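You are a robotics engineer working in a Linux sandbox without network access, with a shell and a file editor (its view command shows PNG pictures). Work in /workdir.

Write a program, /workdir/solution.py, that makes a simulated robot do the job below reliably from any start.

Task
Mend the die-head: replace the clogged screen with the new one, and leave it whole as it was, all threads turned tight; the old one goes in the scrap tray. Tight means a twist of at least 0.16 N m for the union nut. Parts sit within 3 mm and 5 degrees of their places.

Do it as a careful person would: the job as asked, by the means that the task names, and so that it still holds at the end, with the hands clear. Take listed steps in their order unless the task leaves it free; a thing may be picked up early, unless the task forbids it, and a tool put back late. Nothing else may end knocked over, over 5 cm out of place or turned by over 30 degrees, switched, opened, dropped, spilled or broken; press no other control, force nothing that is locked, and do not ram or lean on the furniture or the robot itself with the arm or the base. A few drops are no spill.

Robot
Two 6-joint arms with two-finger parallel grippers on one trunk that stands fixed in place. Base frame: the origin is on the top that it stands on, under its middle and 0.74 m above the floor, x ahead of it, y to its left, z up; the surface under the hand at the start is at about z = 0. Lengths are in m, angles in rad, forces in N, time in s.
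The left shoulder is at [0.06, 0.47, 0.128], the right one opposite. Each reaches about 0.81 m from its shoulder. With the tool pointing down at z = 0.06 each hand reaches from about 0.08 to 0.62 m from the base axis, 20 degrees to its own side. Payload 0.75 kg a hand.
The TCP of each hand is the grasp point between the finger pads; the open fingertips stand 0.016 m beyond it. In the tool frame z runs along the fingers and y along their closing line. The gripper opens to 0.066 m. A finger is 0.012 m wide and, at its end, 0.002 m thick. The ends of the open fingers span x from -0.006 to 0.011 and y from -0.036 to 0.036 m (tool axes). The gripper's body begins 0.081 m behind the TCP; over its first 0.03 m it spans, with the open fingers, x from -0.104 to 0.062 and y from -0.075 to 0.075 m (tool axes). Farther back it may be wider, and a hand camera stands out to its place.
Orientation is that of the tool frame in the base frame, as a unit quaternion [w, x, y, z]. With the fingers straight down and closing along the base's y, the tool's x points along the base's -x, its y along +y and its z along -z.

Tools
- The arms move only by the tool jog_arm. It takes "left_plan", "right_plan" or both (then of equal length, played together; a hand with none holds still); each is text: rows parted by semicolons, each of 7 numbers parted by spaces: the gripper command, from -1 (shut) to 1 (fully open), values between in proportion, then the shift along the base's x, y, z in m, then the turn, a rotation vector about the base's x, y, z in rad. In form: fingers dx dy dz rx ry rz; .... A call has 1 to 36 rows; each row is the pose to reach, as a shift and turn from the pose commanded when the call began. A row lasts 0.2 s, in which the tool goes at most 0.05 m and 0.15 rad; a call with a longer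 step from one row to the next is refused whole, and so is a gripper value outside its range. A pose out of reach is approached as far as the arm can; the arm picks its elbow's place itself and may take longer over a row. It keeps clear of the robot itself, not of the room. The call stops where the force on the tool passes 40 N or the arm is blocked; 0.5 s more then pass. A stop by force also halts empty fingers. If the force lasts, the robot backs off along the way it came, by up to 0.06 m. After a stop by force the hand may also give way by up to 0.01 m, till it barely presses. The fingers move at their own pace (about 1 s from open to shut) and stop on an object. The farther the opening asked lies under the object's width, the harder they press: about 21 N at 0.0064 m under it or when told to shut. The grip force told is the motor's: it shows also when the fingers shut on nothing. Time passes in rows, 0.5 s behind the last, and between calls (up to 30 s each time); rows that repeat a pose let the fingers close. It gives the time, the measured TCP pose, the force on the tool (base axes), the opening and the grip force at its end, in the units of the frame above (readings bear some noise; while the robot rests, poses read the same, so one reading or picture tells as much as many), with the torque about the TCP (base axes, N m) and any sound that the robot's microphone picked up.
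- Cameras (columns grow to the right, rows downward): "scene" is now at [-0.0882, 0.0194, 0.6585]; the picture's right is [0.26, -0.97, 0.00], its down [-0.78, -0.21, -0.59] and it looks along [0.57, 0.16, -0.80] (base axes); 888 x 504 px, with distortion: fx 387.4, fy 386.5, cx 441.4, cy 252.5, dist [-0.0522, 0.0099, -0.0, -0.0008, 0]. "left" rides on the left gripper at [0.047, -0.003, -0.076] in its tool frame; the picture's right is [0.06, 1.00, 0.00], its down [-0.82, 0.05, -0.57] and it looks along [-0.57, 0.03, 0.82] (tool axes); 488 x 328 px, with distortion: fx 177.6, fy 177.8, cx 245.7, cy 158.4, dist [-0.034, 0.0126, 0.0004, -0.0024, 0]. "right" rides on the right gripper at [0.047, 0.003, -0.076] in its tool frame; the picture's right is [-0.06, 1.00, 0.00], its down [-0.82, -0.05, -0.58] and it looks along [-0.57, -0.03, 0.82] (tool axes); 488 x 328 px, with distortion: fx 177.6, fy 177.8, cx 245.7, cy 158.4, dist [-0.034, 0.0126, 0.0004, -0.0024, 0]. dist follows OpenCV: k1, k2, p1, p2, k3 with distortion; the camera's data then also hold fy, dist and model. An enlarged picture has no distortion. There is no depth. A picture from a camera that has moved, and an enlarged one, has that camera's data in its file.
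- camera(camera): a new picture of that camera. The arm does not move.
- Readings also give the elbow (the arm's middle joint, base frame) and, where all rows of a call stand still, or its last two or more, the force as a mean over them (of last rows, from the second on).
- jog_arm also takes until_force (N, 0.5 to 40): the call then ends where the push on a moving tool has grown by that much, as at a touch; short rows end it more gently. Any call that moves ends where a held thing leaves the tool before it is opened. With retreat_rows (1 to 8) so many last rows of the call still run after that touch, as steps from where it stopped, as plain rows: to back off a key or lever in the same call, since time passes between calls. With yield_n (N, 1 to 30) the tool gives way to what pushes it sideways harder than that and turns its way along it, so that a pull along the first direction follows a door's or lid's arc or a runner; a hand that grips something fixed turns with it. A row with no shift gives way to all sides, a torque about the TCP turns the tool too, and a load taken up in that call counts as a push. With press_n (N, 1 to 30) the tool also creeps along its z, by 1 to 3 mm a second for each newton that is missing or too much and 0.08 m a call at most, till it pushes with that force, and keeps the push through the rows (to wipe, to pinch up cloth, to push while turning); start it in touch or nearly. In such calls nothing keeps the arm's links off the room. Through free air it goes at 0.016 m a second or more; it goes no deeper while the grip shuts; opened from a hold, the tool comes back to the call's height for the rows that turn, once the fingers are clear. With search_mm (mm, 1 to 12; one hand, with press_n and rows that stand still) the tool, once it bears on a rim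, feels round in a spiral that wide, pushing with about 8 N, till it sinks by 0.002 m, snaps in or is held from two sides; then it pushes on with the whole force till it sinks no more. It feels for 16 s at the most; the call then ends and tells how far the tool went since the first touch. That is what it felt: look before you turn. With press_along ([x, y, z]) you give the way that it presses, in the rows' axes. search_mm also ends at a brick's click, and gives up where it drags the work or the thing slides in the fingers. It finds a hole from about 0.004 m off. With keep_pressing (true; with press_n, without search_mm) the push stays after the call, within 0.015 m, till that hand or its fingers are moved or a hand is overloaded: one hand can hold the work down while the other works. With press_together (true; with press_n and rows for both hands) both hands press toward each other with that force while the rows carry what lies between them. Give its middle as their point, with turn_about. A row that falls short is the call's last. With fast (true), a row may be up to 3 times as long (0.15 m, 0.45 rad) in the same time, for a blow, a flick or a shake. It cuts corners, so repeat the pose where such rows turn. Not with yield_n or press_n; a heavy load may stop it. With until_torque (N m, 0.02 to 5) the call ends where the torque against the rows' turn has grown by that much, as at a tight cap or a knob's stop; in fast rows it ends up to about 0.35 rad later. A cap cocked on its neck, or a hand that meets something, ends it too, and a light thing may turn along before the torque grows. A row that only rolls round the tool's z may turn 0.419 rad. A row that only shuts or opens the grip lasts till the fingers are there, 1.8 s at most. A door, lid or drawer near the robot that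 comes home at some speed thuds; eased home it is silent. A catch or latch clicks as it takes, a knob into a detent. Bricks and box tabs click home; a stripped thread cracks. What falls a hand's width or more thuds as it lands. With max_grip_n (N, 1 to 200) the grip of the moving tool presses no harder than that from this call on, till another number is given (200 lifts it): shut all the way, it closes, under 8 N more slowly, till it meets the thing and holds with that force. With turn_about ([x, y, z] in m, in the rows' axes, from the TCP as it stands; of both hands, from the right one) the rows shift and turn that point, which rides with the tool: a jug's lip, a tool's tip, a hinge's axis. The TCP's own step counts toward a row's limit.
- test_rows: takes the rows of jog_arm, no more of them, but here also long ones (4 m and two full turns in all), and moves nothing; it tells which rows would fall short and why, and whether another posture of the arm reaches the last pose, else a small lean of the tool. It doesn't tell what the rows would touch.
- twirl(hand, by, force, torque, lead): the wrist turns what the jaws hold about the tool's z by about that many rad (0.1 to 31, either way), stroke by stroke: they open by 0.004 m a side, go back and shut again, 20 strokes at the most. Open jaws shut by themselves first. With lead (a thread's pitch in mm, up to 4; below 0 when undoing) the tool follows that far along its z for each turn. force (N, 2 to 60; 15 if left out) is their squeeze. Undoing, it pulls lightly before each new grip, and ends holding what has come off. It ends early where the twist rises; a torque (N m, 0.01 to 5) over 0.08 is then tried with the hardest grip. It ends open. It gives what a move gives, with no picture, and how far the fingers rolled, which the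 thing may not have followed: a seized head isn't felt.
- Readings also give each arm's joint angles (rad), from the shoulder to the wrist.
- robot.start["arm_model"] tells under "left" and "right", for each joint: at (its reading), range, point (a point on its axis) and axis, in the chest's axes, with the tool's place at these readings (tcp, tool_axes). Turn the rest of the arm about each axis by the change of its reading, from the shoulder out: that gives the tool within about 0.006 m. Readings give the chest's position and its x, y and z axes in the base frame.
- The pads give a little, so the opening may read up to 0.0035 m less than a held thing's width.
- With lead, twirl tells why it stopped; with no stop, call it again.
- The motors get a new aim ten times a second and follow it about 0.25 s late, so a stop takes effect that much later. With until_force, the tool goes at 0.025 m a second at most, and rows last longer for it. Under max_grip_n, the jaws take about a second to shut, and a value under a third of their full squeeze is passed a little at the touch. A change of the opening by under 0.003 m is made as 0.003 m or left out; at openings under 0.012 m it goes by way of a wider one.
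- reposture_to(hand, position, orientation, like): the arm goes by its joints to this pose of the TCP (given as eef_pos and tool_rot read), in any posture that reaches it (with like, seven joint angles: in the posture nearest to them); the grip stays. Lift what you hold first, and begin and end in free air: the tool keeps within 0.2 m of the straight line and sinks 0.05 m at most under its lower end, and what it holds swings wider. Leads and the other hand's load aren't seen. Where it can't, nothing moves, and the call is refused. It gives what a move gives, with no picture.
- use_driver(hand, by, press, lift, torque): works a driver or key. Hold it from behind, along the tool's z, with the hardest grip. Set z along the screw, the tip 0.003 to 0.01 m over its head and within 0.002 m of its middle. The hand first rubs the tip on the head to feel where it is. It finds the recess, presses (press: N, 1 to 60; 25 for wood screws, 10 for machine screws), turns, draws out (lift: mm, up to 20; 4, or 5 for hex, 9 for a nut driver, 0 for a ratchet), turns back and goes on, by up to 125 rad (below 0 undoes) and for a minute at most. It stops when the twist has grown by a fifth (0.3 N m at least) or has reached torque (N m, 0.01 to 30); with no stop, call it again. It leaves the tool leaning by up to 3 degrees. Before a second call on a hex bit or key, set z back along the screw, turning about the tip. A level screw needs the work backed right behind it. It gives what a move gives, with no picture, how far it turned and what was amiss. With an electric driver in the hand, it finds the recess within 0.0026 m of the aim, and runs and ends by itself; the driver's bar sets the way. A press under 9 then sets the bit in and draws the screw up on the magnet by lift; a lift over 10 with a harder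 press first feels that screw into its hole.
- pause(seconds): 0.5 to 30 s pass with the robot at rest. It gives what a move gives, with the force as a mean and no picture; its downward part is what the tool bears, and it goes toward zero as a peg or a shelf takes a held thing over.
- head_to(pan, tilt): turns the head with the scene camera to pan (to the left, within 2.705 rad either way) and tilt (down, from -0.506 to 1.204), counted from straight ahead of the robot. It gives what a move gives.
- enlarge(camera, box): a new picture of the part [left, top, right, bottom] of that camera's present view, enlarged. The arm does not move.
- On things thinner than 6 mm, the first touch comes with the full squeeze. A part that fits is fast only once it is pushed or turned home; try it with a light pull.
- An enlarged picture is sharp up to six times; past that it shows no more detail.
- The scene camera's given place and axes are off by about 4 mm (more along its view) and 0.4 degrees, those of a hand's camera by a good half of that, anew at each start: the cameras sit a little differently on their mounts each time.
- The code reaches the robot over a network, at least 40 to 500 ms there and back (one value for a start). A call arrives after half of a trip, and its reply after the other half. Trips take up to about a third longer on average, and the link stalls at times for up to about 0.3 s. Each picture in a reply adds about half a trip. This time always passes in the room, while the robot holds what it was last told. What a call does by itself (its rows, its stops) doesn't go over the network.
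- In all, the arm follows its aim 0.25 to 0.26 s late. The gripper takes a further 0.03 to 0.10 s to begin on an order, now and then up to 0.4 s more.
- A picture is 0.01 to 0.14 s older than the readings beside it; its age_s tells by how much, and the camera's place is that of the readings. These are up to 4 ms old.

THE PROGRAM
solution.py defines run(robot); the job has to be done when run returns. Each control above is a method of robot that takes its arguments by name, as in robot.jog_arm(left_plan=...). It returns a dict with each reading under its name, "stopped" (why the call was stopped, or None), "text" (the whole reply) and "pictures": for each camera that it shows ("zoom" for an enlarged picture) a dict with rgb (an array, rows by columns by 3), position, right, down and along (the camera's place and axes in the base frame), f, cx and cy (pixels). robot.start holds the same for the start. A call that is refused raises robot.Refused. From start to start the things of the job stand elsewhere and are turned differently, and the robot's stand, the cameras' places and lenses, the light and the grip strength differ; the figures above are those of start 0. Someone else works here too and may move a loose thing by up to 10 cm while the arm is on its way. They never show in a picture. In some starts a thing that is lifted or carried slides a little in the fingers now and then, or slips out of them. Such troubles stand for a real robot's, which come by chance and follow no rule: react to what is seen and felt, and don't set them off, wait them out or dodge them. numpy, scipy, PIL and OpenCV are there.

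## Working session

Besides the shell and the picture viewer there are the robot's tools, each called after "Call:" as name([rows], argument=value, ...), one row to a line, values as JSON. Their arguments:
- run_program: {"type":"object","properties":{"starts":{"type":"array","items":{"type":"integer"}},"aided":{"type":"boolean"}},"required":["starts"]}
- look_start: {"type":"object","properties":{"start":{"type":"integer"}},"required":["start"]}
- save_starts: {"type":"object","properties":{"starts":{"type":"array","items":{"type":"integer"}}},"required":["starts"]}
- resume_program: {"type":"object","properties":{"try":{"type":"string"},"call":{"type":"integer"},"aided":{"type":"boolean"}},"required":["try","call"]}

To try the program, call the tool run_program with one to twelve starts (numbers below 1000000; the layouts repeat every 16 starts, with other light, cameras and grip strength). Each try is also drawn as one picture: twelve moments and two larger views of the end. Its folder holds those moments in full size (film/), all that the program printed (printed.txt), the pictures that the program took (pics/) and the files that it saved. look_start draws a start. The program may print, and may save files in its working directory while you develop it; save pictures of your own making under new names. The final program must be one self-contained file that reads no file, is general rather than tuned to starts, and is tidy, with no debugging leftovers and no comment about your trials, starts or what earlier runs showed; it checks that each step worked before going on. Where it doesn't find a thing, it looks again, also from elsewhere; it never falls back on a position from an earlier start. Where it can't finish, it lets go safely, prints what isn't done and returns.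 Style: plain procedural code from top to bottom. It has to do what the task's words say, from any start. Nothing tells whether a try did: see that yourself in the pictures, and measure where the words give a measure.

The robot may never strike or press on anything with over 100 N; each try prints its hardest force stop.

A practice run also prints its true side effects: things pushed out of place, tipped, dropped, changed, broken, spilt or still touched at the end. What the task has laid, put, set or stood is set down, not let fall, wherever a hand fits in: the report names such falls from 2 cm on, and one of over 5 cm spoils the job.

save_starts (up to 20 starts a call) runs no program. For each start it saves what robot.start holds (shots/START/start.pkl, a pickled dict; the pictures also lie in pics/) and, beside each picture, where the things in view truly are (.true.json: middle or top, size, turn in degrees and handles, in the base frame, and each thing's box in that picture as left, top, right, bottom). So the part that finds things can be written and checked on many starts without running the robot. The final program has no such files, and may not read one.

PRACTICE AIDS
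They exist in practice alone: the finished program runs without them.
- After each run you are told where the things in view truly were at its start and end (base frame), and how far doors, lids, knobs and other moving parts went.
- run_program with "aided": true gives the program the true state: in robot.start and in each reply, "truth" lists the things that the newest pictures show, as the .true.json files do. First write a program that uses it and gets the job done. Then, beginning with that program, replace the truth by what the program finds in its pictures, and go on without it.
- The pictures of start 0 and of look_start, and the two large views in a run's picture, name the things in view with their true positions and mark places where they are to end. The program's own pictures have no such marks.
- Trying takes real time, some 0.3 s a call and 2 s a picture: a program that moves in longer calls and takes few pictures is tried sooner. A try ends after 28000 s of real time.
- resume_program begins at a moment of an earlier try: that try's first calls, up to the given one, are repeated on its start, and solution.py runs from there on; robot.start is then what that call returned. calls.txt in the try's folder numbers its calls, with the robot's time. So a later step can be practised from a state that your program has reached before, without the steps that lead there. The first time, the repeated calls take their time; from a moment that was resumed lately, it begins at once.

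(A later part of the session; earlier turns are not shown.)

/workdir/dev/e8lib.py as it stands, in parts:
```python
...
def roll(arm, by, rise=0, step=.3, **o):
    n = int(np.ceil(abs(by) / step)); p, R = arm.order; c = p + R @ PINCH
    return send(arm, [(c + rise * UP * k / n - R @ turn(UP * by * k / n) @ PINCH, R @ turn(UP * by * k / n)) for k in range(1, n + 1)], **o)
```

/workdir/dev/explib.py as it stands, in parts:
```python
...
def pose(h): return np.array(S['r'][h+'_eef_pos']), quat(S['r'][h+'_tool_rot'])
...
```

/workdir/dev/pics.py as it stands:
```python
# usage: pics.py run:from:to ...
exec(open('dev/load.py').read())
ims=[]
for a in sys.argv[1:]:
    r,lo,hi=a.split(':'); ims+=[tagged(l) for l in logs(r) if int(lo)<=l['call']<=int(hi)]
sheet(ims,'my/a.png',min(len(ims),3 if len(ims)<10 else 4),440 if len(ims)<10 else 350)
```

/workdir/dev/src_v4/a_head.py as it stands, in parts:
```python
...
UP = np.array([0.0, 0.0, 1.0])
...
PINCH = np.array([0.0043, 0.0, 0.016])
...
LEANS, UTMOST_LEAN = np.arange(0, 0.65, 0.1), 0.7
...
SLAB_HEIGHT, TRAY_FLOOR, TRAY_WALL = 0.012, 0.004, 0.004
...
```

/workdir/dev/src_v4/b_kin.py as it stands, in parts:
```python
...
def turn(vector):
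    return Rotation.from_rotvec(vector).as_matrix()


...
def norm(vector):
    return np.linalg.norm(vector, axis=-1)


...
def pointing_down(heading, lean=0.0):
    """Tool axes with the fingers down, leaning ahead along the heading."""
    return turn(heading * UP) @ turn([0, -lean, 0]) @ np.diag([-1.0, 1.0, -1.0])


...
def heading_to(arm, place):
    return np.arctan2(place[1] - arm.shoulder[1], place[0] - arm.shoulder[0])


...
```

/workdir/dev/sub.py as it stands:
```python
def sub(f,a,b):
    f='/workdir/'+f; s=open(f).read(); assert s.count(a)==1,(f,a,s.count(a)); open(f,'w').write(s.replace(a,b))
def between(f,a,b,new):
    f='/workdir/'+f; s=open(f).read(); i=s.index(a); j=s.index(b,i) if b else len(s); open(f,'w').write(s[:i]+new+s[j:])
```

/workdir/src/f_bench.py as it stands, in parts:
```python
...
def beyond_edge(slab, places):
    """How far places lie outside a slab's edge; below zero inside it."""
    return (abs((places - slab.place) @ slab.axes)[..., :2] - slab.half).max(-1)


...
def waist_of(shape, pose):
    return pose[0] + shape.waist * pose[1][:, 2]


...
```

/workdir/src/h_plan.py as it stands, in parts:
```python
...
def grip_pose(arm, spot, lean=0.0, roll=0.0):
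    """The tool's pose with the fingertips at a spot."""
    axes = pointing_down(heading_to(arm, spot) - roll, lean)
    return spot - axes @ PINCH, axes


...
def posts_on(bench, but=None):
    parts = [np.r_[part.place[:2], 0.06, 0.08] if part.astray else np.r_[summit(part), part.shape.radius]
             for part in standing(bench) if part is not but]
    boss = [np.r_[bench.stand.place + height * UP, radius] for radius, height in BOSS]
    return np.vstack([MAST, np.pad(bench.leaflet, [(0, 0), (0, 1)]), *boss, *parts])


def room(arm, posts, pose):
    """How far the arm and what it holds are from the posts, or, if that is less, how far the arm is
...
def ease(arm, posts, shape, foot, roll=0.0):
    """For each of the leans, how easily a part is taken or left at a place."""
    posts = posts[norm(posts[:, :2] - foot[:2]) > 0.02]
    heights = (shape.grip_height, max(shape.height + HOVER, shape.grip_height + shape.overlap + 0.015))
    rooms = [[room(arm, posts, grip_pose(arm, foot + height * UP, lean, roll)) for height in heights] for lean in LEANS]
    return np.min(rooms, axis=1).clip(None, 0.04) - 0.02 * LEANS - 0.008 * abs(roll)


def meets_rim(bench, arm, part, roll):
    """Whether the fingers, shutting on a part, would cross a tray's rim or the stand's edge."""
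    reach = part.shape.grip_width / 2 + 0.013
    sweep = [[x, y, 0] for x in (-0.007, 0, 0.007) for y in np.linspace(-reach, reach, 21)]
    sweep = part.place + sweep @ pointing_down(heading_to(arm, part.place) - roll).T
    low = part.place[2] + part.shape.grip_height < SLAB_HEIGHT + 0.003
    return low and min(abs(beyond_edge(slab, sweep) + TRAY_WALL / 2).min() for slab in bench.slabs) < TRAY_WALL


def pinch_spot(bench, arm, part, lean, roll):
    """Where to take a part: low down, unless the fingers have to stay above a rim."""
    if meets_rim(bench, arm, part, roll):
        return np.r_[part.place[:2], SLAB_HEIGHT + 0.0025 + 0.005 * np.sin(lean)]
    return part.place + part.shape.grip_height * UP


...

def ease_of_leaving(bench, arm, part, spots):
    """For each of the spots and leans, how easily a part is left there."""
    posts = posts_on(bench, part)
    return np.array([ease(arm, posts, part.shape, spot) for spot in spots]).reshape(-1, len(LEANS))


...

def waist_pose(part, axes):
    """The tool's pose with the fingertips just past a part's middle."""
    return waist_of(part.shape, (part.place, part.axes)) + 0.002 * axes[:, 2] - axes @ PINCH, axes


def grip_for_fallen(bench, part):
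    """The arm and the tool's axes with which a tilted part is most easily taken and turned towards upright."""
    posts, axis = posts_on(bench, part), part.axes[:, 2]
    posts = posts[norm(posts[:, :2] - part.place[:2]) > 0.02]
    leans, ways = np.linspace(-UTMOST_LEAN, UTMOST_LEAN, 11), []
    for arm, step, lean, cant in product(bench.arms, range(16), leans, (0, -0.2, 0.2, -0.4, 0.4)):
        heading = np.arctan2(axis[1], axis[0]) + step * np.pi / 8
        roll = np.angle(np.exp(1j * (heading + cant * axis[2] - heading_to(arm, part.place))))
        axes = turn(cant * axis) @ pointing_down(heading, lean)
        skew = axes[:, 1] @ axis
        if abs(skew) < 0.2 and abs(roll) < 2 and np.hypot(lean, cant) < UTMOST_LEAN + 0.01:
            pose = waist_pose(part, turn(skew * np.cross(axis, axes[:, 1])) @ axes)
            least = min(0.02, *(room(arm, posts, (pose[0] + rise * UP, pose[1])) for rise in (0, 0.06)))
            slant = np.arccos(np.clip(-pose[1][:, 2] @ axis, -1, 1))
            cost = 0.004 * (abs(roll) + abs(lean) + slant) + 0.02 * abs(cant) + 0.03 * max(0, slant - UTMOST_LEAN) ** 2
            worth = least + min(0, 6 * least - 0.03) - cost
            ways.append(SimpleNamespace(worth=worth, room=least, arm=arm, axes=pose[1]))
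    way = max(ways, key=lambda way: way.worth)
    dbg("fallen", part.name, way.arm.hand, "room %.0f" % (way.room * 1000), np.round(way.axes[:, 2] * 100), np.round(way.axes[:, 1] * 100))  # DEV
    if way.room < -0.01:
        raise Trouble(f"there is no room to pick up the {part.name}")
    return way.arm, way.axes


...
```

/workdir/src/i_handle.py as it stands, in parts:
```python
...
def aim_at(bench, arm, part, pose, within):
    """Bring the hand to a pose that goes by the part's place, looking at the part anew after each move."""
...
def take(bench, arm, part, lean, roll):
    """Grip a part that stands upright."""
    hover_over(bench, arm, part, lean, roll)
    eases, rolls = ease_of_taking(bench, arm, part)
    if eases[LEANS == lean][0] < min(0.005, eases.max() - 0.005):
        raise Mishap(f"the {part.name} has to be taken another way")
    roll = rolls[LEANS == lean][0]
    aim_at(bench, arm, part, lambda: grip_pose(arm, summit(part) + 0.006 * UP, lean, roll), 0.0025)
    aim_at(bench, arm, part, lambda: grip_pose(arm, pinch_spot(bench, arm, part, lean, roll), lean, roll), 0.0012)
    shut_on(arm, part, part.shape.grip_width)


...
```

```bash
cd /workdir && sed -n 528,594p runs/036_start14/notes.txt | cut -c1-170; sed -n 801,914p runs/036_start14/notes.txt | grep -v "settle\|down" | cut -c1-170; python dev/pics.py 036_start14:440:487
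```

```text
[429] MISHAP injected clogged screen
[429]     truth [('clogged screen', [0.496, 0.144, 0.011], -100.0, 180)]
[429] ===== scrap_old_screen 1 t 772.0
[435] travel left [308.5 547.1 220. ] bow 0.00 top 216 room 25 edge 0
[439] scene die-head [486.4 269.3  -8.8] 0.95
[439] scene scrap tray [463.4  34.2  -8. ] 0.99
[439] scene spares tray [ 504.1 -257.    -7.9] 1.0
[440] travel left [472.8 150.1  89.6] bow 0.00 top 211 room 25 edge 0
[442] rummage clogged screen [492.1 142.6   0. ] (array([496.3, 141.9,  20.5]), array([   0.,   -1., -100.])) 0.81
[442] rummage clogged screen [461.7 211.   12. ] (array([447.3, 206.8,  31.2]), array([  10., -100.,    0.])) 0.16
[442] rummage clogged screen [530.1  40.    4. ] (array([526.8,  22.9,  13.1]), array([ 39., -36.,  85.])) 0.44
[442] rummage clogged screen [507.3 214.8  12. ] (array([493.6, 210.8,  34.2]), array([   8., -100.,   -3.])) 0.14
[443] travel left [486.2 149.5  79.6] bow 0.00 top 86 room 25 edge 0
[445] rummage clogged screen [496.3 141.8   0. ] (array([496.9, 142. ,  20.7]), array([   0.,    0., -100.])) 0.84
[445]   part clogged screen [496.9 141.9  21. ] [0.1 0.1] rise 0.5 [ 1.5  1.2 -0. ] 0.82
[445] fallen clogged screen left room 20 [ 64.   5. -76.] [ -7. 100.   0.]
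[446] travel left [489.9 141.4  71.1] bow 0.00 top 79 room 25 edge 0
[448]    settle [ 1.2  0.8 -0.4]
[449]   part clogged screen [492.8 142.5  21.1] [-0.  -0.3] rise 2.7 [ 1.5  1.2 -0. ] 0.67
[449]   aim [-2.9  1.3 -2.6]
[450]    settle [-1.3 -0.4  0. ]
[451]   part clogged screen [492.6 142.9  21. ] [-0.1 -0.2] rise 3.2 [ 1.5  1.2 -0. ] 0.66
[451]   aim [-1.5  0.  -0.5]
[452]    settle [-1.5  1.3 -6.1]
[453]    settle [-1.5  1.5 -5.7]
[454]    settle [-1.5  1.5 -5.7]
[455]    settle [-1.6  1.5 -5.6]
[456]    settle [-1.6  1.4 -5.7]
[457]   part clogged screen [492.6 142.8  21.1] [-0.1 -0.4] rise 3.0 [ 1.5  1.2 -0. ] 0.59
[457]   aim [-1.6  1.3 -5.5]
[458]    settle [-1.7  1.4 -5.5]
[459]    settle [-1.7  1.6 -5.5]
[460]    settle [-1.6  1.6 -5.4]
[461]    settle [-1.8  1.9 -5.3]
[462]    settle [-2.   1.9 -5.4]
[463]   part clogged screen [492.9 142.6  21.1] [-0.  -0.4] rise 3.1 [ 1.5  1.2 -0. ] 0.57
[463]   aim [-1.7  1.7 -5.4]
[464]    settle [-1.7  1.4 -5.3]
[465]    settle [-1.6  1.4 -5.3]
[466]    settle [-1.7  1.4 -5.3]
[467]    settle [-1.7  1.4 -5.4]
[468]    settle [-1.7  1.4 -5.4]
[469]   part clogged screen [493.  142.7  21.1] [-0.  -0.4] rise 3.2 [ 1.5  1.2 -0. ] 0.6
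[469]   aim [-1.6  1.5 -5.5]
[470]    settle [-1.6  1.6 -5.4]
[471]    settle [-1.6  1.6 -5.5]
[472]    settle [-1.6  1.6 -5.5]
[473]    settle [-1.6  1.6 -5.5]
[474]    settle [-1.6  1.6 -5.5]
[475]   part clogged screen [492.7 142.6  21.1] [-0.1 -0.3] rise 3.0 [ 1.5  1.2 -0. ] 0.57
[475]   aim [-2.   1.5 -5.4]
[476]    settle [-2.1  1.5 -5.4]
[477]    settle [-2.1  1.5 -5.4]
[478]    settle [-2.1  1.5 -5.4]
[479]    settle [-2.1  1.5 -5.4]
[480]    settle [-2.1  1.5 -5.4]
[481]   part clogged screen [492.8 142.6  21. ] [-0.1 -0.2] rise 3.1 [ 1.5  1.2 -0. ] 0.58
[481]   aim [-2.   1.5 -5.5]
[482]    settle [-2.   1.5 -5.5]
[483]    settle [-2.   1.5 -5.5]
[484]    settle [-2.1  1.5 -5.5]
[485]    settle [-2.1  1.5 -5.5]
[486]    settle [-2.1  1.5 -5.5]
[487]   part clogged screen [492.7 142.6  21.1] [-0.1 -0.4] rise 3.1 [ 1.5  1.2 -0. ] 0.58
[487]   aim [-2.1  1.5 -5.4]
[487] MISHAP the hand does not get to the clogged screen
[487]     truth [('clogged screen', [0.496, 0.144, 0.011], -100.0, 180)]
[663] ===== scrap_old_screen 5 t 1107.4
[666] travel left [308.5 547.1 220. ] bow 0.00 top 215 room 25 edge 0
[670] scene die-head [486.4 269.3  -8.8] 0.95
[670] scene scrap tray [465.3  32.7  -7.9] 0.98
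[670] scene spares tray [ 504.3 -257.1   -8.1] 1.0
[671] travel left [481.1 154.3  89.6] bow 0.00 top 213 room 25 edge 0
[673] rummage clogged screen [496.8 143.3   0. ] (array([498.7, 143.1,  22.8]), array([   1.,   -1., -100.])) 0.82
[673] rummage clogged screen [508.2 215.5  12. ] (array([503.4, 211.7,  30.7]), array([   8., -100.,   -1.])) 0.11
[673] rummage clogged screen [485.4 242.1  12. ] (array([474. , 245.7,  31.2]), array([ -0., -99., -14.])) 0.23
[673] rummage clogged screen [466.4 211.7  12. ] (array([451.1, 207.6,  34.5]), array([   6., -100.,    1.])) 0.15
[674] travel left [489.1 150.3  79.6] bow 0.00 top 80 room 25 edge 0
[676] rummage clogged screen [498.8 143.    1.6] (array([498.2, 143.4,  23.5]), array([   1.,   -0., -100.])) 0.86
[676]   part clogged screen [498.1 143.5  21.1] [ 0.3 -0.6] rise 0.4 [ 1.5  1.2 -0. ] 0.85
[676] fallen clogged screen left room 20 [ 64.   7. -76.] [-13.  99.  -1.]
[677] travel left [491.2 142.7  71.4] bow 0.00 top 71 room 25 edge 0
[682]   part clogged screen [494.3 144.3  21. ] [-0.1 -0.2] rise 2.9 [ 1.5  1.2 -0. ] 0.65
[682]   aim [-3.1  1.8 -1.2]
[684]   part clogged screen [494.6 144.4  21.1] [ 0.1 -0.6] rise 2.8 [ 1.5  1.2 -0. ] 0.69
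[684]   aim [ 0.8 -1.5  1.8]
[687]   part clogged screen [494.1 144.3  21.1] [-0.1 -0.3] rise 3.0 [ 1.5  1.2 -0. ] 0.6
[687]   aim [-1.2 -0.3 -2. ]
[693]   part clogged screen [494.1 144.3  21.1] [-0.1 -0.4] rise 3.1 [ 1.5  1.2 -0. ] 0.6
[693]   aim [-1.4 -0.6 -1.6]
[699]   part clogged screen [494.1 144.3  21.1] [-0.  -0.3] rise 3.1 [ 1.5  1.2 -0. ] 0.63
[699]   aim [-1.5 -0.6 -1.7]
[700] shut t 1170.8 p [487.5 141.8  27.6] F [0.1, -0.3, 8.3] open 0.0369 32.9
[700]     truth [('clogged screen', [0.498, 0.144, 0.011], -99.0, 180)]
[702]   held [-1.4  0.1  9.4] [37.1  0.7] 0.72 0.0369
[702] travel left [594.3 365.1  55.2] bow 0.00 top 62 room 20 edge 80
[704]   held [-1.2  0.1  9.1] [37.2  0.2] 0.73 0.0369
[709]     truth [('clogged screen', [0.59, 0.374, 0.019], 172.0, 90)]
[711] travel left [576.  370.8  89.6] bow 0.00 top 88 room 25 edge 0
[713] rummage clogged screen [587.1 374.1   0. ] (array([589.1, 364. ,  21.1]), array([11., 99., -1.])) 0.7
[713] rummage clogged screen [526.3 332.3  12. ] (array([513.7, 343.3,  35.1]), array([ 98.,  -8., -17.])) 0.23
[713] rummage clogged screen [514.9 271.5  12. ] (array([502.1, 281.7,  33.9]), array([ 84.,  27., -47.])) 0.25
[713] rummage clogged screen [533.9 290.5  12. ] (array([519.5, 281.9,  35. ]), array([100.,   2.,   7.])) 0.17
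[714] travel left [579.2 373.9  81.7] bow 0.00 top 85 room 25 edge 0
[716] rummage clogged screen [590.  371.9   2. ] (array([589.2, 364.3,  21.4]), array([11., 99.,  0.])) 0.6
[716]   part clogged screen [589.3 364.3  18.8] [ 6.1 57. ] rise 0.7 [ 1.5  1.2 -0. ] 0.61
[716] fallen clogged screen left room 20 [ -7. -64. -76.] [ 99. -11.   0.]
[717] travel left [590.9 379.3  87.8] bow 0.00 top 87 room 24 edge 0
[723]   part clogged screen [590.  365.7  18.8] [ 5.6 57. ] rise -0.1 [ 1.5  1.2 -0. ] 0.76
[723]   aim [2.1 0.5 3. ]
[725]   part clogged screen [590.7 365.5  18.8] [ 5.6 57. ] rise -0.9 [ 1.5  1.2 -0. ] 0.81
[725]   aim [ 0.6  0.2 -0.7]
[729]   part clogged screen [590.5 365.5  18.8] [ 5.6 57. ] rise -0.6 [ 1.5  1.2 -0. ] 0.64
[729]   aim [-0.2  0.1  1.4]
[730] shut t 1228.9 p [593.8 378.6  33.7] F [5.7, 1.7, -0.6] open 0.0369 32.3
[730]     truth [('clogged screen', [0.592, 0.374, 0.019], 171.0, 91)]
[732]   held [-0.3  0.1 19.5] [43.7  0.5] 0.77 0.0369
[732] travel left [598.3 381.8  44.2] bow 0.00 top 65 room 20 edge 80
[734]   held [-1.4  0.1 20.2] [44.9  0.3] 0.79 0.0369
[740]   part clogged screen [592.7 370.3   0. ] [0. 0.] rise -2.0 [ 1.5  1.  -0. ] 0.78
[740]     truth [('clogged screen', [0.591, 0.37, 0.011], -6.0, 0)]
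[742] travel left [576.6 373.3  89.6] bow 0.00 top 88 room 25 edge 0
[744] rummage clogged screen [583.9 372.9   0. ] (array([592. , 370.3,  -2.4]), array([ -2.,   0., 100.])) 0.65
[744] rummage clogged screen [526.9 338.7  12. ] (array([514.4, 334.4,  30.6]), array([ 96., -22., -19.])) 0.22
[744] rummage clogged screen [519.3 270.3  12. ] (array([507.6, 290.4,  36.6]), array([ 49., -22., -84.])) 0.12
[744] rummage clogged screen [557.3 315.9   0. ] (array([555.7, 327.3,  20.6]), array([-98.,  -5., -18.])) 0.15
[745] travel left [577.6 372.9  79.6] bow 0.00 top 85 room 25 edge 0
[747] rummage clogged screen [591.8 370.3   0. ] (array([591.3, 370.4,  -1.9]), array([ -1.,   0., 100.])) 0.7
[747]   part clogged screen [590.4 370.6   0. ] [-0.  0.] rise 0.3 [ 1.6  1.8 -0. ] 0.69
[747] way clogged screen left 0.0 0.0 [435.6  91.4   4. ] ease 40 True
[748] travel left [594.7 369.8  72. ] bow 0.00 top 77 room 25 edge 0
[750]   part clogged screen [589.9 369.4   0. ] [-0. -0.] rise -0.2 [ 1.5  1.8 -0. ] 0.68
[750]   slab die-head [480.1 267.3   0. ] rise 1.2 [ 1.5  1.8 -0. ] 0.97
[752]   part clogged screen [590.2 369.7   0. ] [-0. -0.] rise 0.4 [ 1.5  1.8 -0. ] 0.73
[752]   aim [1.4 0.8 1.8]
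[756]   part clogged screen [590.7 369.6   0. ] [ 0. -0.] rise 0.2 [ 1.4  1.8 -0. ] 0.74
[756]   aim [ 0.2 -0.4 -1.1]
[757] shut t 1280.7 p [594.9 368.9  23.9] F [2.6, -0.4, 0.4] open 0.0366 33.0
[757]     truth [('clogged screen', [0.591, 0.37, 0.011], -6.0, 0)]
[759]   held [ 4.2  0.2 23.7] [ 0.2 -0. ] 0.72 0.0366
[759] travel left [438.5  88.2  53.6] bow 0.00 top 59 room 22 edge 80
[761]   held [ 4.2  0.1 23.6] [0.2 0.1] 0.81 0.0366
[762]   slab scrap tray [458.3  34.2   0. ] rise 2.3 [ 1.6  1.6 -0. ] 0.68
[769]   part clogged screen [436.9  93.7   4. ] [-0.  0.] rise -0.4 [ 1.6  1.8 -0. ] 0.78
[769]     truth [('clogged screen', [0.439, 0.096, 0.015], -40.0, 0)]
[770] ===== put_together 0 t 1297.8
```

View /workdir/my/a.png

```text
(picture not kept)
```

```bash
cd /workdir && python - <<'E'
exec(open('dev/sub.py').read())
between('src/h_plan.py','def meets_rim','def ease_of_leaving','''def rim_rise(bench, spot, axes, width):
    """How far the fingertips have to stay above a spot, to shut without meeting a tray's rim or the stand's edge."""
    across, along = axes[:, 1] * (width / 2 + 0.013), np.cross(UP, axes[:, 1]) * 0.007
    sweep = np.linspace([spot - along, spot, spot + along] - across, [spot - along, spot, spot + along] + across, 21)
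    if min(abs(beyond_edge(slab, sweep) + TRAY_WALL / 2).min() for slab in bench.slabs) > TRAY_WALL:
        return 0.0
    return max(0.0, SLAB_HEIGHT + 0.0025 + 0.005 * norm(axes[:2, 2]) - spot[2])


def pinch_height(bench, arm, part, lean, roll):
    """How far above its foot to take an upright part: low down, unless the fingers have to stay above a rim."""
    spot, axes = part.place + part.shape.grip_height * UP, pointing_down(heading_to(arm, part.place) - roll, lean)
    return part.shape.grip_height + rim_rise(bench, spot, axes, part.shape.grip_width)


def ease_of_taking(bench, arm, part):
    """For each of the leans, how easily a part is taken where it stands, and with which roll."""
    posts, rolls = posts_on(bench), np.linspace(-1.5, 1.5, 11)
    over_rim = [pinch_height(bench, arm, part, 0, roll) > part.shape.grip_height for roll in rolls]
    table = np.array([ease(arm, posts, part.shape, part.place, roll) for roll in rolls])
    table -= np.outer(over_rim, 0.02 + 0.05 * LEANS)
    return table.max(0), rolls[table.argmax(0)]


''')
sub('src/h_plan.py','''    across, along = axes[:, 1] * (width / 2 + 0.013), np.cross(UP, axes[:, 1]) * 0.007
    sweep = np.linspace([spot - along, spot, spot + along] - across, [spot - along, spot, spot + along] + across, 21)
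''','''    tip, reach = spot + np.outer([-0.007, 0, 0.007], np.cross(UP, axes[:, 1])), (width / 2 + 0.013) * axes[:, 1]
    sweep = np.linspace(tip - reach, tip + reach, 21)
''')
between('src/h_plan.py','def waist_pose','def grip_for_fallen','''def waist_pose(bench, part, axes):
    """The tool's pose with the fingertips just past a part's middle, or as near to that as rims allow."""
    spot = waist_of(part.shape, (part.place, part.axes)) + 0.002 * axes[:, 2]
    return spot + rim_rise(bench, spot, axes, 2 * part.shape.radius) * UP - axes @ PINCH, axes


''')
sub('src/h_plan.py','''            pose = waist_pose(part, turn(skew * np.cross(axis, axes[:, 1])) @ axes)
            least = min(0.02, *(room(arm, posts, (pose[0] + rise * UP, pose[1])) for rise in (0, 0.06)))
            slant = np.arccos(np.clip(-pose[1][:, 2] @ axis, -1, 1))
''','''            place, axes = waist_pose(bench, part, turn(skew * np.cross(axis, axes[:, 1])) @ axes)
            least = min(0.02, *(room(arm, posts, (place + rise * UP, axes)) for rise in (0, 0.06)))
            slant = np.arccos(np.clip(-axes[:, 2] @ axis, -1, 1))
''')
sub('src/h_plan.py','''            worth = least + min(0, 6 * least - 0.03) - cost
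            ways.append(SimpleNamespace(worth=worth, room=least, arm=arm, axes=pose[1]))
''','''            worth = least + min(0, 6 * least - 0.03) - cost - 2 * (place + axes @ PINCH)[2]
            ways.append(SimpleNamespace(worth=worth, room=least, arm=arm, axes=axes))
''')
sub('src/i_handle.py','''    aim_at(bench, arm, part, lambda: grip_pose(arm, pinch_spot(bench, arm, part, lean, roll), lean, roll), 0.0012)
''','''    height = pinch_height(bench, arm, part, lean, roll)
    aim_at(bench, arm, part, lambda: grip_pose(arm, part.place + height * UP, lean, roll), 0.0012)
''')
sub('src/i_handle.py','waist_pose(part, axes)','waist_pose(bench, part, axes)')
E
python dev/final.py; ls runs/036_start14/at*; dev/build.sh runs/036_start14/at429.pkl
```

```text
unused: set()
1695 lines; long: []
runs/036_start14/at0.pkl
runs/036_start14/at10.pkl
runs/036_start14/at1001.pkl
runs/036_start14/at173.pkl
runs/036_start14/at215.pkl
runs/036_start14/at294.pkl
runs/036_start14/at347.pkl
runs/036_start14/at374.pkl
runs/036_start14/at411.pkl
runs/036_start14/at429.pkl
runs/036_start14/at487.pkl
runs/036_start14/at546.pkl
runs/036_start14/at59.pkl
runs/036_start14/at605.pkl
runs/036_start14/at663.pkl
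runs/036_start14/at770.pkl
runs/036_start14/at898.pkl
```

Call:
resume_program(try="036_start14", call=429, aided=true)

```text
start 14: the program ran to its end; ended at 1389 s after 391 calls; force stops 0; side effects: none; picture: runs/037_start14/film.png
truly, at the start (base frame, m): die head stand middle [0.479, 0.271, 0.02], turned 93.0 degrees; new screen middle [0.43, -0.204, 0.015], turned 80.0 degrees; strand die middle [0.479, 0.271, 0.083], turned 93.0 degrees; union nut middle [0.479, 0.271, 0.053], turned 93.0 degrees; scrap tray top [0.461, 0.04, 0.004], turned -135.0 degrees; spares tray middle [0.501, -0.248, 0.006], turned 101.0 degrees; die head leaflet middle [0.198, 0.047, 0.133], turned 88.0 degrees; scrap tray middle [0.461, 0.04, 0.006], turned -135.0 degrees
truly, at the end (base frame, m): die head stand middle [0.48, 0.271, 0.02], turned 93.0 degrees; strand die middle [0.48, 0.271, 0.083], turned 93.0 degrees; union nut middle [0.48, 0.271, 0.053], turned 67.0 degrees; clogged screen middle [0.457, 0.081, 0.015], turned -77.0 degrees; scrap tray top [0.461, 0.039, 0.004], turned -135.0 degrees; spares tray middle [0.501, -0.248, 0.006], turned 101.0 degrees
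Mishap: the clogged screen has slipped from the hand
The new screen is in, the union nut is tight, and the clogged screen is in the scrap tray.
ENDED 820 t 1388.0
```

```bash
cd /workdir && grep -v "settle\|  down" runs/037_start14/notes.txt | sed -n 10,75p | cut -c1-170
```

```text
[443] rummage clogged screen [507.6 214.9  12. ] (array([498. , 211. ,  34.7]), array([   7., -100.,   -3.])) 0.11
[444] travel left [486.2 149.4  79.6] bow 0.00 top 86 room 25 edge 0
[446] rummage clogged screen [496.3 141.8   0. ] (array([496.6, 141.9,  20.7]), array([  -0.,    0., -100.])) 0.84
[446]   part clogged screen [496.6 141.8  21.1] [0.2 0.3] rise 0.7 [ 1.5  1.2 -0. ] 0.82
[446] fallen clogged screen left room 20 [ 56.  33. -76.] [-50.  86.   0.]
[447] travel left [490.6 138.2  71.2] bow 0.00 top 79 room 25 edge 0
[450]   part clogged screen [493.3 142.4  21.1] [ 0.2 -0.2] rise 4.1 [ 1.5  1.2 -0. ] 0.62
[450]   aim [-2.   1.7 -2.4]
[452]   part clogged screen [493.4 142.3  21.1] [ 0.2 -0.3] rise 3.4 [ 1.5  1.2 -0. ] 0.63
[452]   aim [-0.3  0.2 -0.8]
[455]   part clogged screen [493.9 143.2  21.1] [-0.2  0.5] rise 4.2 [ 1.5  1.2 -0. ] 0.49
[455]   aim [1.4 1.3 0.2]
[458]   part clogged screen [494.1 143.4  21.2] [-0.8 -0.4] rise 4.0 [ 1.5  1.2 -0. ] 0.51
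[458]   aim [0.7 0.2 1.1]
[459] shut t 833.0 p [488.2 141.1  25.1] F [-3.2, 3.6, 3.8] open 0.0372 33.1
[459]     truth [('clogged screen', [0.496, 0.145, 0.011], -100.0, 180)]
[461]   held [-1.9  0.1  7. ] [36.7 -0.2] 0.7 0.0372
[461] travel left [595.9 372.9  53.8] bow 0.00 top 67 room 21 edge 80
[463]   held [-1.7  0.2  6.6] [36.9 -0.4] 0.77 0.0372
[468]     truth [('clogged screen', [0.601, 0.361, 0.019], -17.0, 90)]
[470] travel left [579.  373.5  89.6] bow 0.00 top 89 room 25 edge 0
[472] rummage clogged screen [601.5 365.5   0. ] (array([605.1, 371.7,  21.9]), array([-27., -96.,  -0.])) 0.67
[472] rummage clogged screen [533.1 331.3  12. ] (array([516.9, 330.3,  26.9]), array([ 97., -13., -23.])) 0.24
[472] rummage clogged screen [533.1 293.3  12. ] (array([525.7, 294. ,  23. ]), array([100.,   7.,   4.])) 0.15
[472] rummage clogged screen [555.9 316.1   0. ] (array([540.5, 331.9,  21.7]), array([99.,  4., 13.])) 0.1
[473] travel left [592.2 366.1  82.4] bow 0.00 top 89 room 25 edge 0
[475] rummage clogged screen [603.  364.    3.1] (array([604.7, 371.4,  22.9]), array([-26., -97.,  -1.])) 0.66
[475]   part clogged screen [604.7 371.4  18.9] [-14.9 -55.3] rise 0.1 [ 1.5  1.2 -0. ] 0.66
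[475] fallen clogged screen left room 20 [ 17.  62. -76.] [-97.  26.  -0.]
[476] travel left [600.7 356.9  87.8] bow 0.00 top 87 room 25 edge 0
[479]   part clogged screen [602.8 370.7  18.8] [-16.2 -55. ] rise 4.4 [ 1.5  1.2 -0. ] 0.77
[479]   aim [-1.2  0.  -1.8]
[481]   part clogged screen [602.6 370.8  18.8] [-16.1 -55. ] rise 4.6 [ 1.5  1.2 -0. ] 0.61
[481]   aim [-0.5  1.1  1.5]
[483]   part clogged screen [602.8 370.5  18.8] [-16.2 -55. ] rise 3.8 [ 1.5  1.2 -0. ] 0.64
[483]   aim [0.9 0.1 1. ]
[484] shut t 886.0 p [597.9 357.2  32.6] F [11.9, -4.9, -0.5] open 0.0369 33.3
[484]     truth [('clogged screen', [0.6, 0.36, 0.019], -15.0, 91)]
[486]   held [-1.   0.2 19.6] [44.2 -0.1] 0.72 0.0369
[486] travel left [598.1 381.4  45. ] bow 0.00 top 66 room 20 edge 80
[488]   held [-0.8  0.2 19.4] [44.  -0.1] 0.79 0.0369
[494]   part clogged screen [595.1 371.6   0. ] [0. 0.] rise -2.4 [ 1.6  1.1 -0. ] 0.78
[494]     truth [('clogged screen', [0.593, 0.371, 0.011], -4.0, 0)]
[496] travel left [579.  374.6  89.6] bow 0.00 top 88 room 25 edge 0
[498] rummage clogged screen [586.3 374.2   0. ] (array([594. , 371.3,  -2.3]), array([ -2.,  -1., 100.])) 0.65
[498] rummage clogged screen [533.1 336.2  12. ] (array([515.1, 343. ,  30.4]), array([ 98.,  -5., -20.])) 0.3
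[498] rummage clogged screen [533.1 294.4  12. ] (array([540.7, 301.2,  29.7]), array([-100.,   -6.,   -5.])) 0.18
[498] rummage clogged screen [533.1 271.6  12. ] (array([520.1, 281.2,  30.9]), array([100.,   3.,  -0.])) 0.16
[499] travel left [579.7 373.8  79.6] bow 0.00 top 86 room 25 edge 0
[501] rummage clogged screen [593.9 371.1   0. ] (array([593.8, 371.3,  -2.4]), array([ -1.,   0., 100.])) 0.76
[501]   part clogged screen [592.6 371.6   0. ] [-0.  0.] rise 0.2 [ 1.6  2.  -0. ] 0.75
[501] way clogged screen left 0.0 0.0 [433.2  92.6   4. ] ease 40 True
[502] travel left [596.9 370.8  72. ] bow 0.00 top 77 room 25 edge 0
[504]   part clogged screen [592.4 370.8   0. ] [ 0. -0.] rise 0.2 [ 1.6  1.9 -0. ] 0.68
[504]   slab die-head [480.  266.9   0. ] rise 0.2 [ 1.6  1.9 -0. ] 0.97
[506]   part clogged screen [592.9 370.4   0. ] [ 0. -0.] rise 0.6 [ 1.5  1.9 -0. ] 0.73
[506]   aim [ 1.4 -1.6  0.2]
[512]   part clogged screen [593.1 370.5   0. ] [ 0. -0.] rise 0.5 [ 1.5  1.8 -0. ] 0.74
[512]   aim [0.3 0.7 2.2]
[516]   part clogged screen [593.4 370.4   0. ] [-0. -0.] rise 0.1 [ 1.4  1.8 -0. ] 0.77
[516]   aim [-0.2 -0.3 -0.8]
[517] shut t 940.8 p [597.6 370.3  24. ] F [5.8, -0.9, 0.1] open 0.0363 32.8
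[517]     truth [('clogged screen', [0.593, 0.372, 0.011], -4.0, 0)]
[519]   held [ 4.6  0.1 23.9] [-0.1  0.1] 0.78 0.0363
[519] travel left [436.3  89.3  53.9] bow 0.00 top 60 room 23 edge 80
[520] !! jog_arm stopped in row 11 (left hand): the held thing left the tool; the commanded pose is now the measured one []
```

```bash
cd /workdir && python dev/final.py && cp solution.py dev/solution_038.py && grep -n "DEV\|dbg\|dev_" solution.py
```

```text
unused: set()
1695 lines; long: []
```

Call:
run_program(starts=[112,113,114,115,116,117,118,119,120,121,122,123])

```text
start 112: the program ran to its end; ended at 744 s after 495 calls; force stops 0; side effects: none; picture: runs/038_start112/film.png
truly, at the start (base frame, m): die head stand middle [0.522, 0.29, 0.02], turned 82.0 degrees; new screen middle [0.583, -0.303, 0.015], turned -24.0 degrees; strand die middle [0.522, 0.29, 0.083], turned 82.0 degrees; union nut middle [0.522, 0.29, 0.053], turned 82.0 degrees; scrap tray top [0.53, -0.018, 0.004], turned -139.0 degrees; spares tray middle [0.579, -0.27, 0.006], turned 85.0 degrees
truly, at the end (base frame, m): die head stand middle [0.522, 0.29, 0.02], turned 82.0 degrees; strand die middle [0.523, 0.29, 0.083], turned 80.0 degrees; union nut middle [0.522, 0.29, 0.053], turned -58.0 degrees; clogged screen middle [0.494, 0.028, 0.015], turned 58.0 degrees; scrap tray top [0.53, -0.018, 0.004], turned -139.0 degrees; spares tray middle [0.579, -0.27, 0.006], turned 85.0 degrees
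The new screen is in, the union nut is tight, and the clogged screen is in the scrap tray.

start 113: the program ran to its end; ended at 910 s after 601 calls; force stops 0; side effects: none; picture: runs/038_start113/film.png
truly, at the start (base frame, m): die head stand middle [0.497, 0.202, 0.02], turned 69.0 degrees; new screen middle [0.608, -0.293, 0.015], turned -160.0 degrees; strand die middle [0.497, 0.202, 0.083], turned 69.0 degrees; union nut middle [0.497, 0.202, 0.053], turned 69.0 degrees; scrap tray top [0.577, -0.031, 0.004], turned 70.0 degrees; die head leaflet middle [0.203, 0.026, 0.133], turned 99.0 degrees; scrap tray middle [0.577, -0.031, 0.006], turned 70.0 degrees; spares tray middle [0.54, -0.261, 0.006], turned 104.0 degrees
truly, at the end (base frame, m): die head stand middle [0.497, 0.202, 0.02], turned 69.0 degrees; strand die middle [0.498, 0.201, 0.083], turned 77.0 degrees; union nut middle [0.497, 0.202, 0.053], turned -122.0 degrees; clogged screen middle [0.533, 0.027, 0.015], turned 58.0 degrees; scrap tray top [0.577, -0.031, 0.004], turned 70.0 degrees; spares tray middle [0.54, -0.261, 0.006], turned 104.0 degrees
Mishap: the new screen has to be taken another way
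Mishap: the breaker plate has slipped from the hand
Mishap: the union nut has slipped from the hand
The new screen is in, the union nut is tight, and the clogged screen is in the scrap tray.

start 114: the program ran to its end; ended at 730 s after 495 calls; force stops 0; side effects: none; picture: runs/038_start114/film.png
truly, at the start (base frame, m): die head stand middle [0.44, 0.249, 0.02], turned 49.0 degrees; new screen middle [0.438, -0.222, 0.015], turned 7.0 degrees; strand die middle [0.44, 0.249, 0.083], turned 49.0 degrees; union nut middle [0.44, 0.249, 0.053], turned 49.0 degrees; scrap tray top [0.477, 0.007, 0.004], turned -131.0 degrees; spares tray middle [0.489, -0.246, 0.006], turned 96.0 degrees; die head leaflet middle [0.191, 0.109, 0.133], turned 93.0 degrees
truly, at the end (base frame, m): die head stand middle [0.44, 0.249, 0.02], turned 49.0 degrees; strand die middle [0.44, 0.248, 0.083], turned 48.0 degrees; union nut middle [0.44, 0.249, 0.053], turned -103.0 degrees; clogged screen middle [0.457, 0.073, 0.015], turned -1.0 degrees; scrap tray top [0.477, 0.007, 0.004], turned -131.0 degrees; spares tray middle [0.489, -0.246, 0.006], turned 96.0 degrees
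The new screen is in, the union nut is tight, and the clogged screen is in the scrap tray.

start 115: the program ran to its end; ended at 877 s after 544 calls; force stops 0; side effects: none; picture: runs/038_start115/film.png
truly, at the start (base frame, m): die head stand middle [0.537, 0.226, 0.02], turned 112.0 degrees; new screen middle [0.627, -0.277, 0.015], turned -18.0 degrees; strand die middle [0.537, 0.226, 0.083], turned 112.0 degrees; union nut middle [0.537, 0.226, 0.053], turned 112.0 degrees; scrap tray top [0.568, 0.01, 0.004], turned -74.0 degrees; die head leaflet middle [0.201, 0.08, 0.133], turned 82.0 degrees; scrap tray middle [0.568, 0.01, 0.006], turned -74.0 degrees; spares tray middle [0.548, -0.233, 0.006], turned 96.0 degrees
truly, at the end (base frame, m): die head stand middle [0.537, 0.226, 0.02], turned 112.0 degrees; strand die middle [0.537, 0.227, 0.083], turned 113.0 degrees; union nut middle [0.537, 0.226, 0.053], turned -48.0 degrees; clogged screen middle [0.599, 0.061, 0.015], turned 68.0 degrees; scrap tray top [0.568, 0.01, 0.004], turned -74.0 degrees; spares tray middle [0.547, -0.23, 0.006], turned 98.0 degrees
Mishap: the new screen is lost from sight
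The new screen is in, the union nut is tight, and the clogged screen is in the scrap tray.

start 116: the program ran to its end; ended at 1137 s after 420 calls; force stops 0; side effects: dh worn on the floor; dh worn was dropped, not set down; picture: runs/038_start116/film.png
truly, at the start (base frame, m): die head stand middle [0.557, 0.259, 0.02], turned 72.0 degrees; new screen middle [0.565, -0.187, 0.015], turned -78.0 degrees; strand die middle [0.557, 0.259, 0.083], turned 72.0 degrees; union nut middle [0.557, 0.259, 0.053], turned 72.0 degrees; scrap tray top [0.574, 0.019, 0.004], turned 143.0 degrees; die head leaflet middle [0.206, 0.019, 0.133], turned 93.0 degrees; scrap tray middle [0.574, 0.019, 0.006], turned 143.0 degrees; spares tray middle [0.515, -0.248, 0.006], turned 93.0 degrees
truly, at the end (base frame, m): die head stand middle [0.557, 0.259, 0.02], turned 72.0 degrees; new screen middle [0.505, 0.415, 0.011], turned -59.0 degrees; breaker plate middle [0.297, 0.507, 0.011], turned 107.0 degrees; strand die middle [0.489, 0.578, 0.017], turned 108.0 degrees; union nut middle [0.401, 0.46, 0.031], turned 111.0 degrees; scrap tray top [0.574, 0.019, 0.004], turned 143.0 degrees; spares tray middle [0.515, -0.248, 0.006], turned 93.0 degrees
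Mishap: the clogged screen has slipped from the hand
Stopped, because the clogged screen cannot be found. Not done: Put the clogged screen in the scrap tray. Put on the new screen, the breaker plate, the strand die and the union nut. Tighten the union nut. Take the hands away and see that the clogged screen lies in the scrap tray.

start 117: the program ran to its end; ended at 907 s after 556 calls; force stops 0; side effects: none; picture: runs/038_start117/film.png
truly, at the start (base frame, m): die head stand middle [0.566, 0.267, 0.02], turned 119.0 degrees; new screen middle [0.535, -0.197, 0.015], turned 68.0 degrees; strand die middle [0.566, 0.267, 0.083], turned 119.0 degrees; union nut middle [0.566, 0.267, 0.053], turned 119.0 degrees; scrap tray top [0.541, 0.013, 0.004], turned 115.0 degrees; die head leaflet middle [0.215, 0.103, 0.133], turned 99.0 degrees; scrap tray middle [0.541, 0.013, 0.006], turned 115.0 degrees; spares tray middle [0.488, -0.257, 0.006], turned 110.0 degrees
truly, at the end (base frame, m): die head stand middle [0.566, 0.267, 0.02], turned 119.0 degrees; strand die middle [0.566, 0.267, 0.083], turned 139.0 degrees; union nut middle [0.566, 0.267, 0.053], turned -37.0 degrees; clogged screen middle [0.552, 0.059, 0.015], turned 100.0 degrees; scrap tray top [0.541, 0.013, 0.004], turned 115.0 degrees; spares tray middle [0.488, -0.258, 0.006], turned 110.0 degrees
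Mishap: the strand die has slipped from the hand
The new screen is in, the union nut is tight, and the clogged screen is in the scrap tray.

start 118: the program ran to its end; ended at 793 s after 531 calls; force stops 0; side effects: none; picture: runs/038_start118/film.png
truly, at the start (base frame, m): die head stand middle [0.451, 0.231, 0.02], turned 114.0 degrees; new screen middle [0.497, -0.313, 0.015], turned -97.0 degrees; strand die middle [0.451, 0.231, 0.083], turned 114.0 degrees; union nut middle [0.451, 0.231, 0.053], turned 114.0 degrees; scrap tray top [0.546, -0.035, 0.004], turned 88.0 degrees; die head leaflet middle [0.193, -0.047, 0.133], turned 84.0 degrees; scrap tray middle [0.546, -0.035, 0.006], turned 88.0 degrees; spares tray middle [0.504, -0.271, 0.006], turned 123.0 degrees
truly, at the end (base frame, m): die head stand middle [0.451, 0.231, 0.02], turned 114.0 degrees; strand die middle [0.451, 0.231, 0.083], turned 136.0 degrees; union nut middle [0.451, 0.231, 0.053], turned -40.0 degrees; clogged screen middle [0.49, 0.009, 0.015], turned 99.0 degrees; scrap tray top [0.546, -0.035, 0.004], turned 88.0 degrees; spares tray middle [0.504, -0.271, 0.006], turned 123.0 degrees
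The new screen is in, the union nut is tight, and the clogged screen is in the scrap tray.

start 119: the program ran to its end; ended at 720 s after 455 calls; force stops 0; side effects: none; picture: runs/038_start119/film.png
truly, at the start (base frame, m): die head stand middle [0.464, 0.301, 0.02], turned 119.0 degrees; new screen middle [0.557, -0.224, 0.015], turned -93.0 degrees; strand die middle [0.464, 0.301, 0.083], turned 119.0 degrees; union nut middle [0.464, 0.301, 0.053], turned 119.0 degrees; scrap tray top [0.45, 0.043, 0.004], turned 87.0 degrees; die head leaflet middle [0.208, 0.106, 0.133], turned 86.0 degrees; scrap tray middle [0.45, 0.043, 0.006], turned 87.0 degrees; spares tray middle [0.494, -0.171, 0.006], turned 71.0 degrees
truly, at the end (base frame, m): die head stand middle [0.465, 0.301, 0.02], turned 119.0 degrees; strand die middle [0.465, 0.301, 0.083], turned 119.0 degrees; union nut middle [0.465, 0.301, 0.053], turned 139.0 degrees; clogged screen middle [0.394, 0.084, 0.015], turned 91.0 degrees; scrap tray top [0.45, 0.043, 0.004], turned 87.0 degrees
The new screen is in, the union nut is tight, and the clogged screen is in the scrap tray.

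start 120: the program ran to its end; ended at 839 s after 567 calls; force stops 0; side effects: none; picture: runs/038_start120/film.png
truly, at the start (base frame, m): die head stand middle [0.451, 0.244, 0.02], turned 89.0 degrees; strand die middle [0.451, 0.244, 0.083], turned 89.0 degrees; union nut middle [0.451, 0.244, 0.053], turned 89.0 degrees; scrap tray top [0.515, 0.027, 0.004], turned -104.0 degrees; die head leaflet middle [0.224, 0.069, 0.133], turned 101.0 degrees; scrap tray middle [0.515, 0.027, 0.006], turned -104.0 degrees; spares tray middle [0.532, -0.282, 0.006], turned 113.0 degrees
truly, at the end (base frame, m): die head stand middle [0.452, 0.243, 0.02], turned 89.0 degrees; strand die middle [0.452, 0.243, 0.083], turned 91.0 degrees; union nut middle [0.452, 0.243, 0.053], turned -79.0 degrees; clogged screen middle [0.468, 0.08, 0.015], turned 75.0 degrees; scrap tray top [0.515, 0.027, 0.004], turned -104.0 degrees; spares tray middle [0.532, -0.282, 0.006], turned 113.0 degrees
Mishap: the union nut has slipped from the hand
The new screen is in, the union nut is tight, and the clogged screen is in the scrap tray.

start 121: the program ran to its end; ended at 774 s after 501 calls; force stops 0; side effects: none; picture: runs/038_start121/film.png
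truly, at the start (base frame, m): die head stand middle [0.422, 0.257, 0.02], turned 86.0 degrees; new screen middle [0.512, -0.3, 0.015], turned -87.0 degrees; strand die middle [0.422, 0.257, 0.083], turned 86.0 degrees; union nut middle [0.422, 0.257, 0.053], turned 86.0 degrees; scrap tray top [0.496, 0.015, 0.004], turned 159.0 degrees; die head leaflet middle [0.208, 0.015, 0.133], turned 89.0 degrees; scrap tray middle [0.496, 0.015, 0.006], turned 159.0 degrees; spares tray middle [0.535, -0.273, 0.006], turned 81.0 degrees
truly, at the end (base frame, m): die head stand middle [0.422, 0.257, 0.02], turned 87.0 degrees; strand die middle [0.422, 0.256, 0.083], turned 86.0 degrees; union nut middle [0.422, 0.257, 0.053], turned 112.0 degrees; clogged screen middle [0.472, 0.057, 0.015], turned 72.0 degrees; scrap tray top [0.496, 0.015, 0.004], turned 159.0 degrees; spares tray middle [0.535, -0.273, 0.006], turned 81.0 degrees
Mishap: the new screen is not where it was
Mishap: the union nut has slipped from the hand
The new screen is in, the union nut is tight, and the clogged screen is in the scrap tray.

start 122: the program ran to its end; ended at 751 s after 473 calls; force stops 0; side effects: none; picture: runs/038_start122/film.png
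truly, at the start (base frame, m): die head stand middle [0.416, 0.205, 0.02], turned 113.0 degrees; new screen middle [0.417, -0.283, 0.015], turned 3.0 degrees; strand die middle [0.416, 0.205, 0.083], turned 113.0 degrees; union nut middle [0.416, 0.205, 0.053], turned 113.0 degrees; scrap tray top [0.528, -0.019, 0.004], turned 68.0 degrees; die head leaflet middle [0.158, -0.061, 0.133], turned 90.0 degrees; scrap tray middle [0.528, -0.019, 0.006], turned 68.0 degrees; spares tray middle [0.471, -0.306, 0.006], turned 99.0 degrees
truly, at the end (base frame, m): die head stand middle [0.416, 0.205, 0.02], turned 113.0 degrees; strand die middle [0.416, 0.205, 0.083], turned 113.0 degrees; union nut middle [0.416, 0.205, 0.053], turned -41.0 degrees; clogged screen middle [0.488, 0.039, 0.015], turned 105.0 degrees; scrap tray top [0.528, -0.019, 0.004], turned 68.0 degrees; spares tray middle [0.471, -0.306, 0.006], turned 99.0 degrees
The new screen is in, the union nut is tight, and the clogged screen is in the scrap tray.

start 123: the program ran to its end; ended at 979 s after 532 calls; force stops 0; side effects: none; picture: runs/038_start123/film.png
truly, at the start (base frame, m): die head stand middle [0.468, 0.244, 0.02], turned 125.0 degrees; new screen middle [0.572, -0.274, 0.015], turned 111.0 degrees; strand die middle [0.468, 0.244, 0.083], turned 125.0 degrees; union nut middle [0.468, 0.244, 0.053], turned 125.0 degrees; scrap tray top [0.493, -0.012, 0.004], turned 165.0 degrees; die head leaflet middle [0.191, 0.014, 0.133], turned 92.0 degrees; scrap tray middle [0.493, -0.012, 0.006], turned 165.0 degrees
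truly, at the end (base frame, m): die head stand middle [0.468, 0.244, 0.02], turned 125.0 degrees; strand die middle [0.468, 0.244, 0.083], turned 124.0 degrees; union nut middle [0.468, 0.244, 0.053], turned -37.0 degrees; clogged screen middle [0.476, 0.024, 0.015], turned 107.0 degrees; scrap tray top [0.493, -0.012, 0.004], turned 165.0 degrees
The new screen is in, the union nut is tight, and the clogged screen is in the scrap tray.
```

```bash
cd /workdir; grep -n "left the tool" runs/038_*/calls.txt | cut -c1-260; ls runs/038_start116 runs/038_start116/film; sed -n 1,3p runs/038_start116/calls.txt | cut -c1-300
```

```text
runs/038_start116:
calls.txt
film
film.png
pics
printed.txt
solution.py

runs/038_start116/film:
00_0s.png
01_36s.png
02_87s.png
03_134s.png
04_196s.png
05_274s.png
06_343s.png
07_464s.png
08_663s.png
09_839s.png
10_1004s.png
11_1137s.png
1 3.8 s jog_arm
2 4.6 s reposture_to
3 4.7 s enlarge
```

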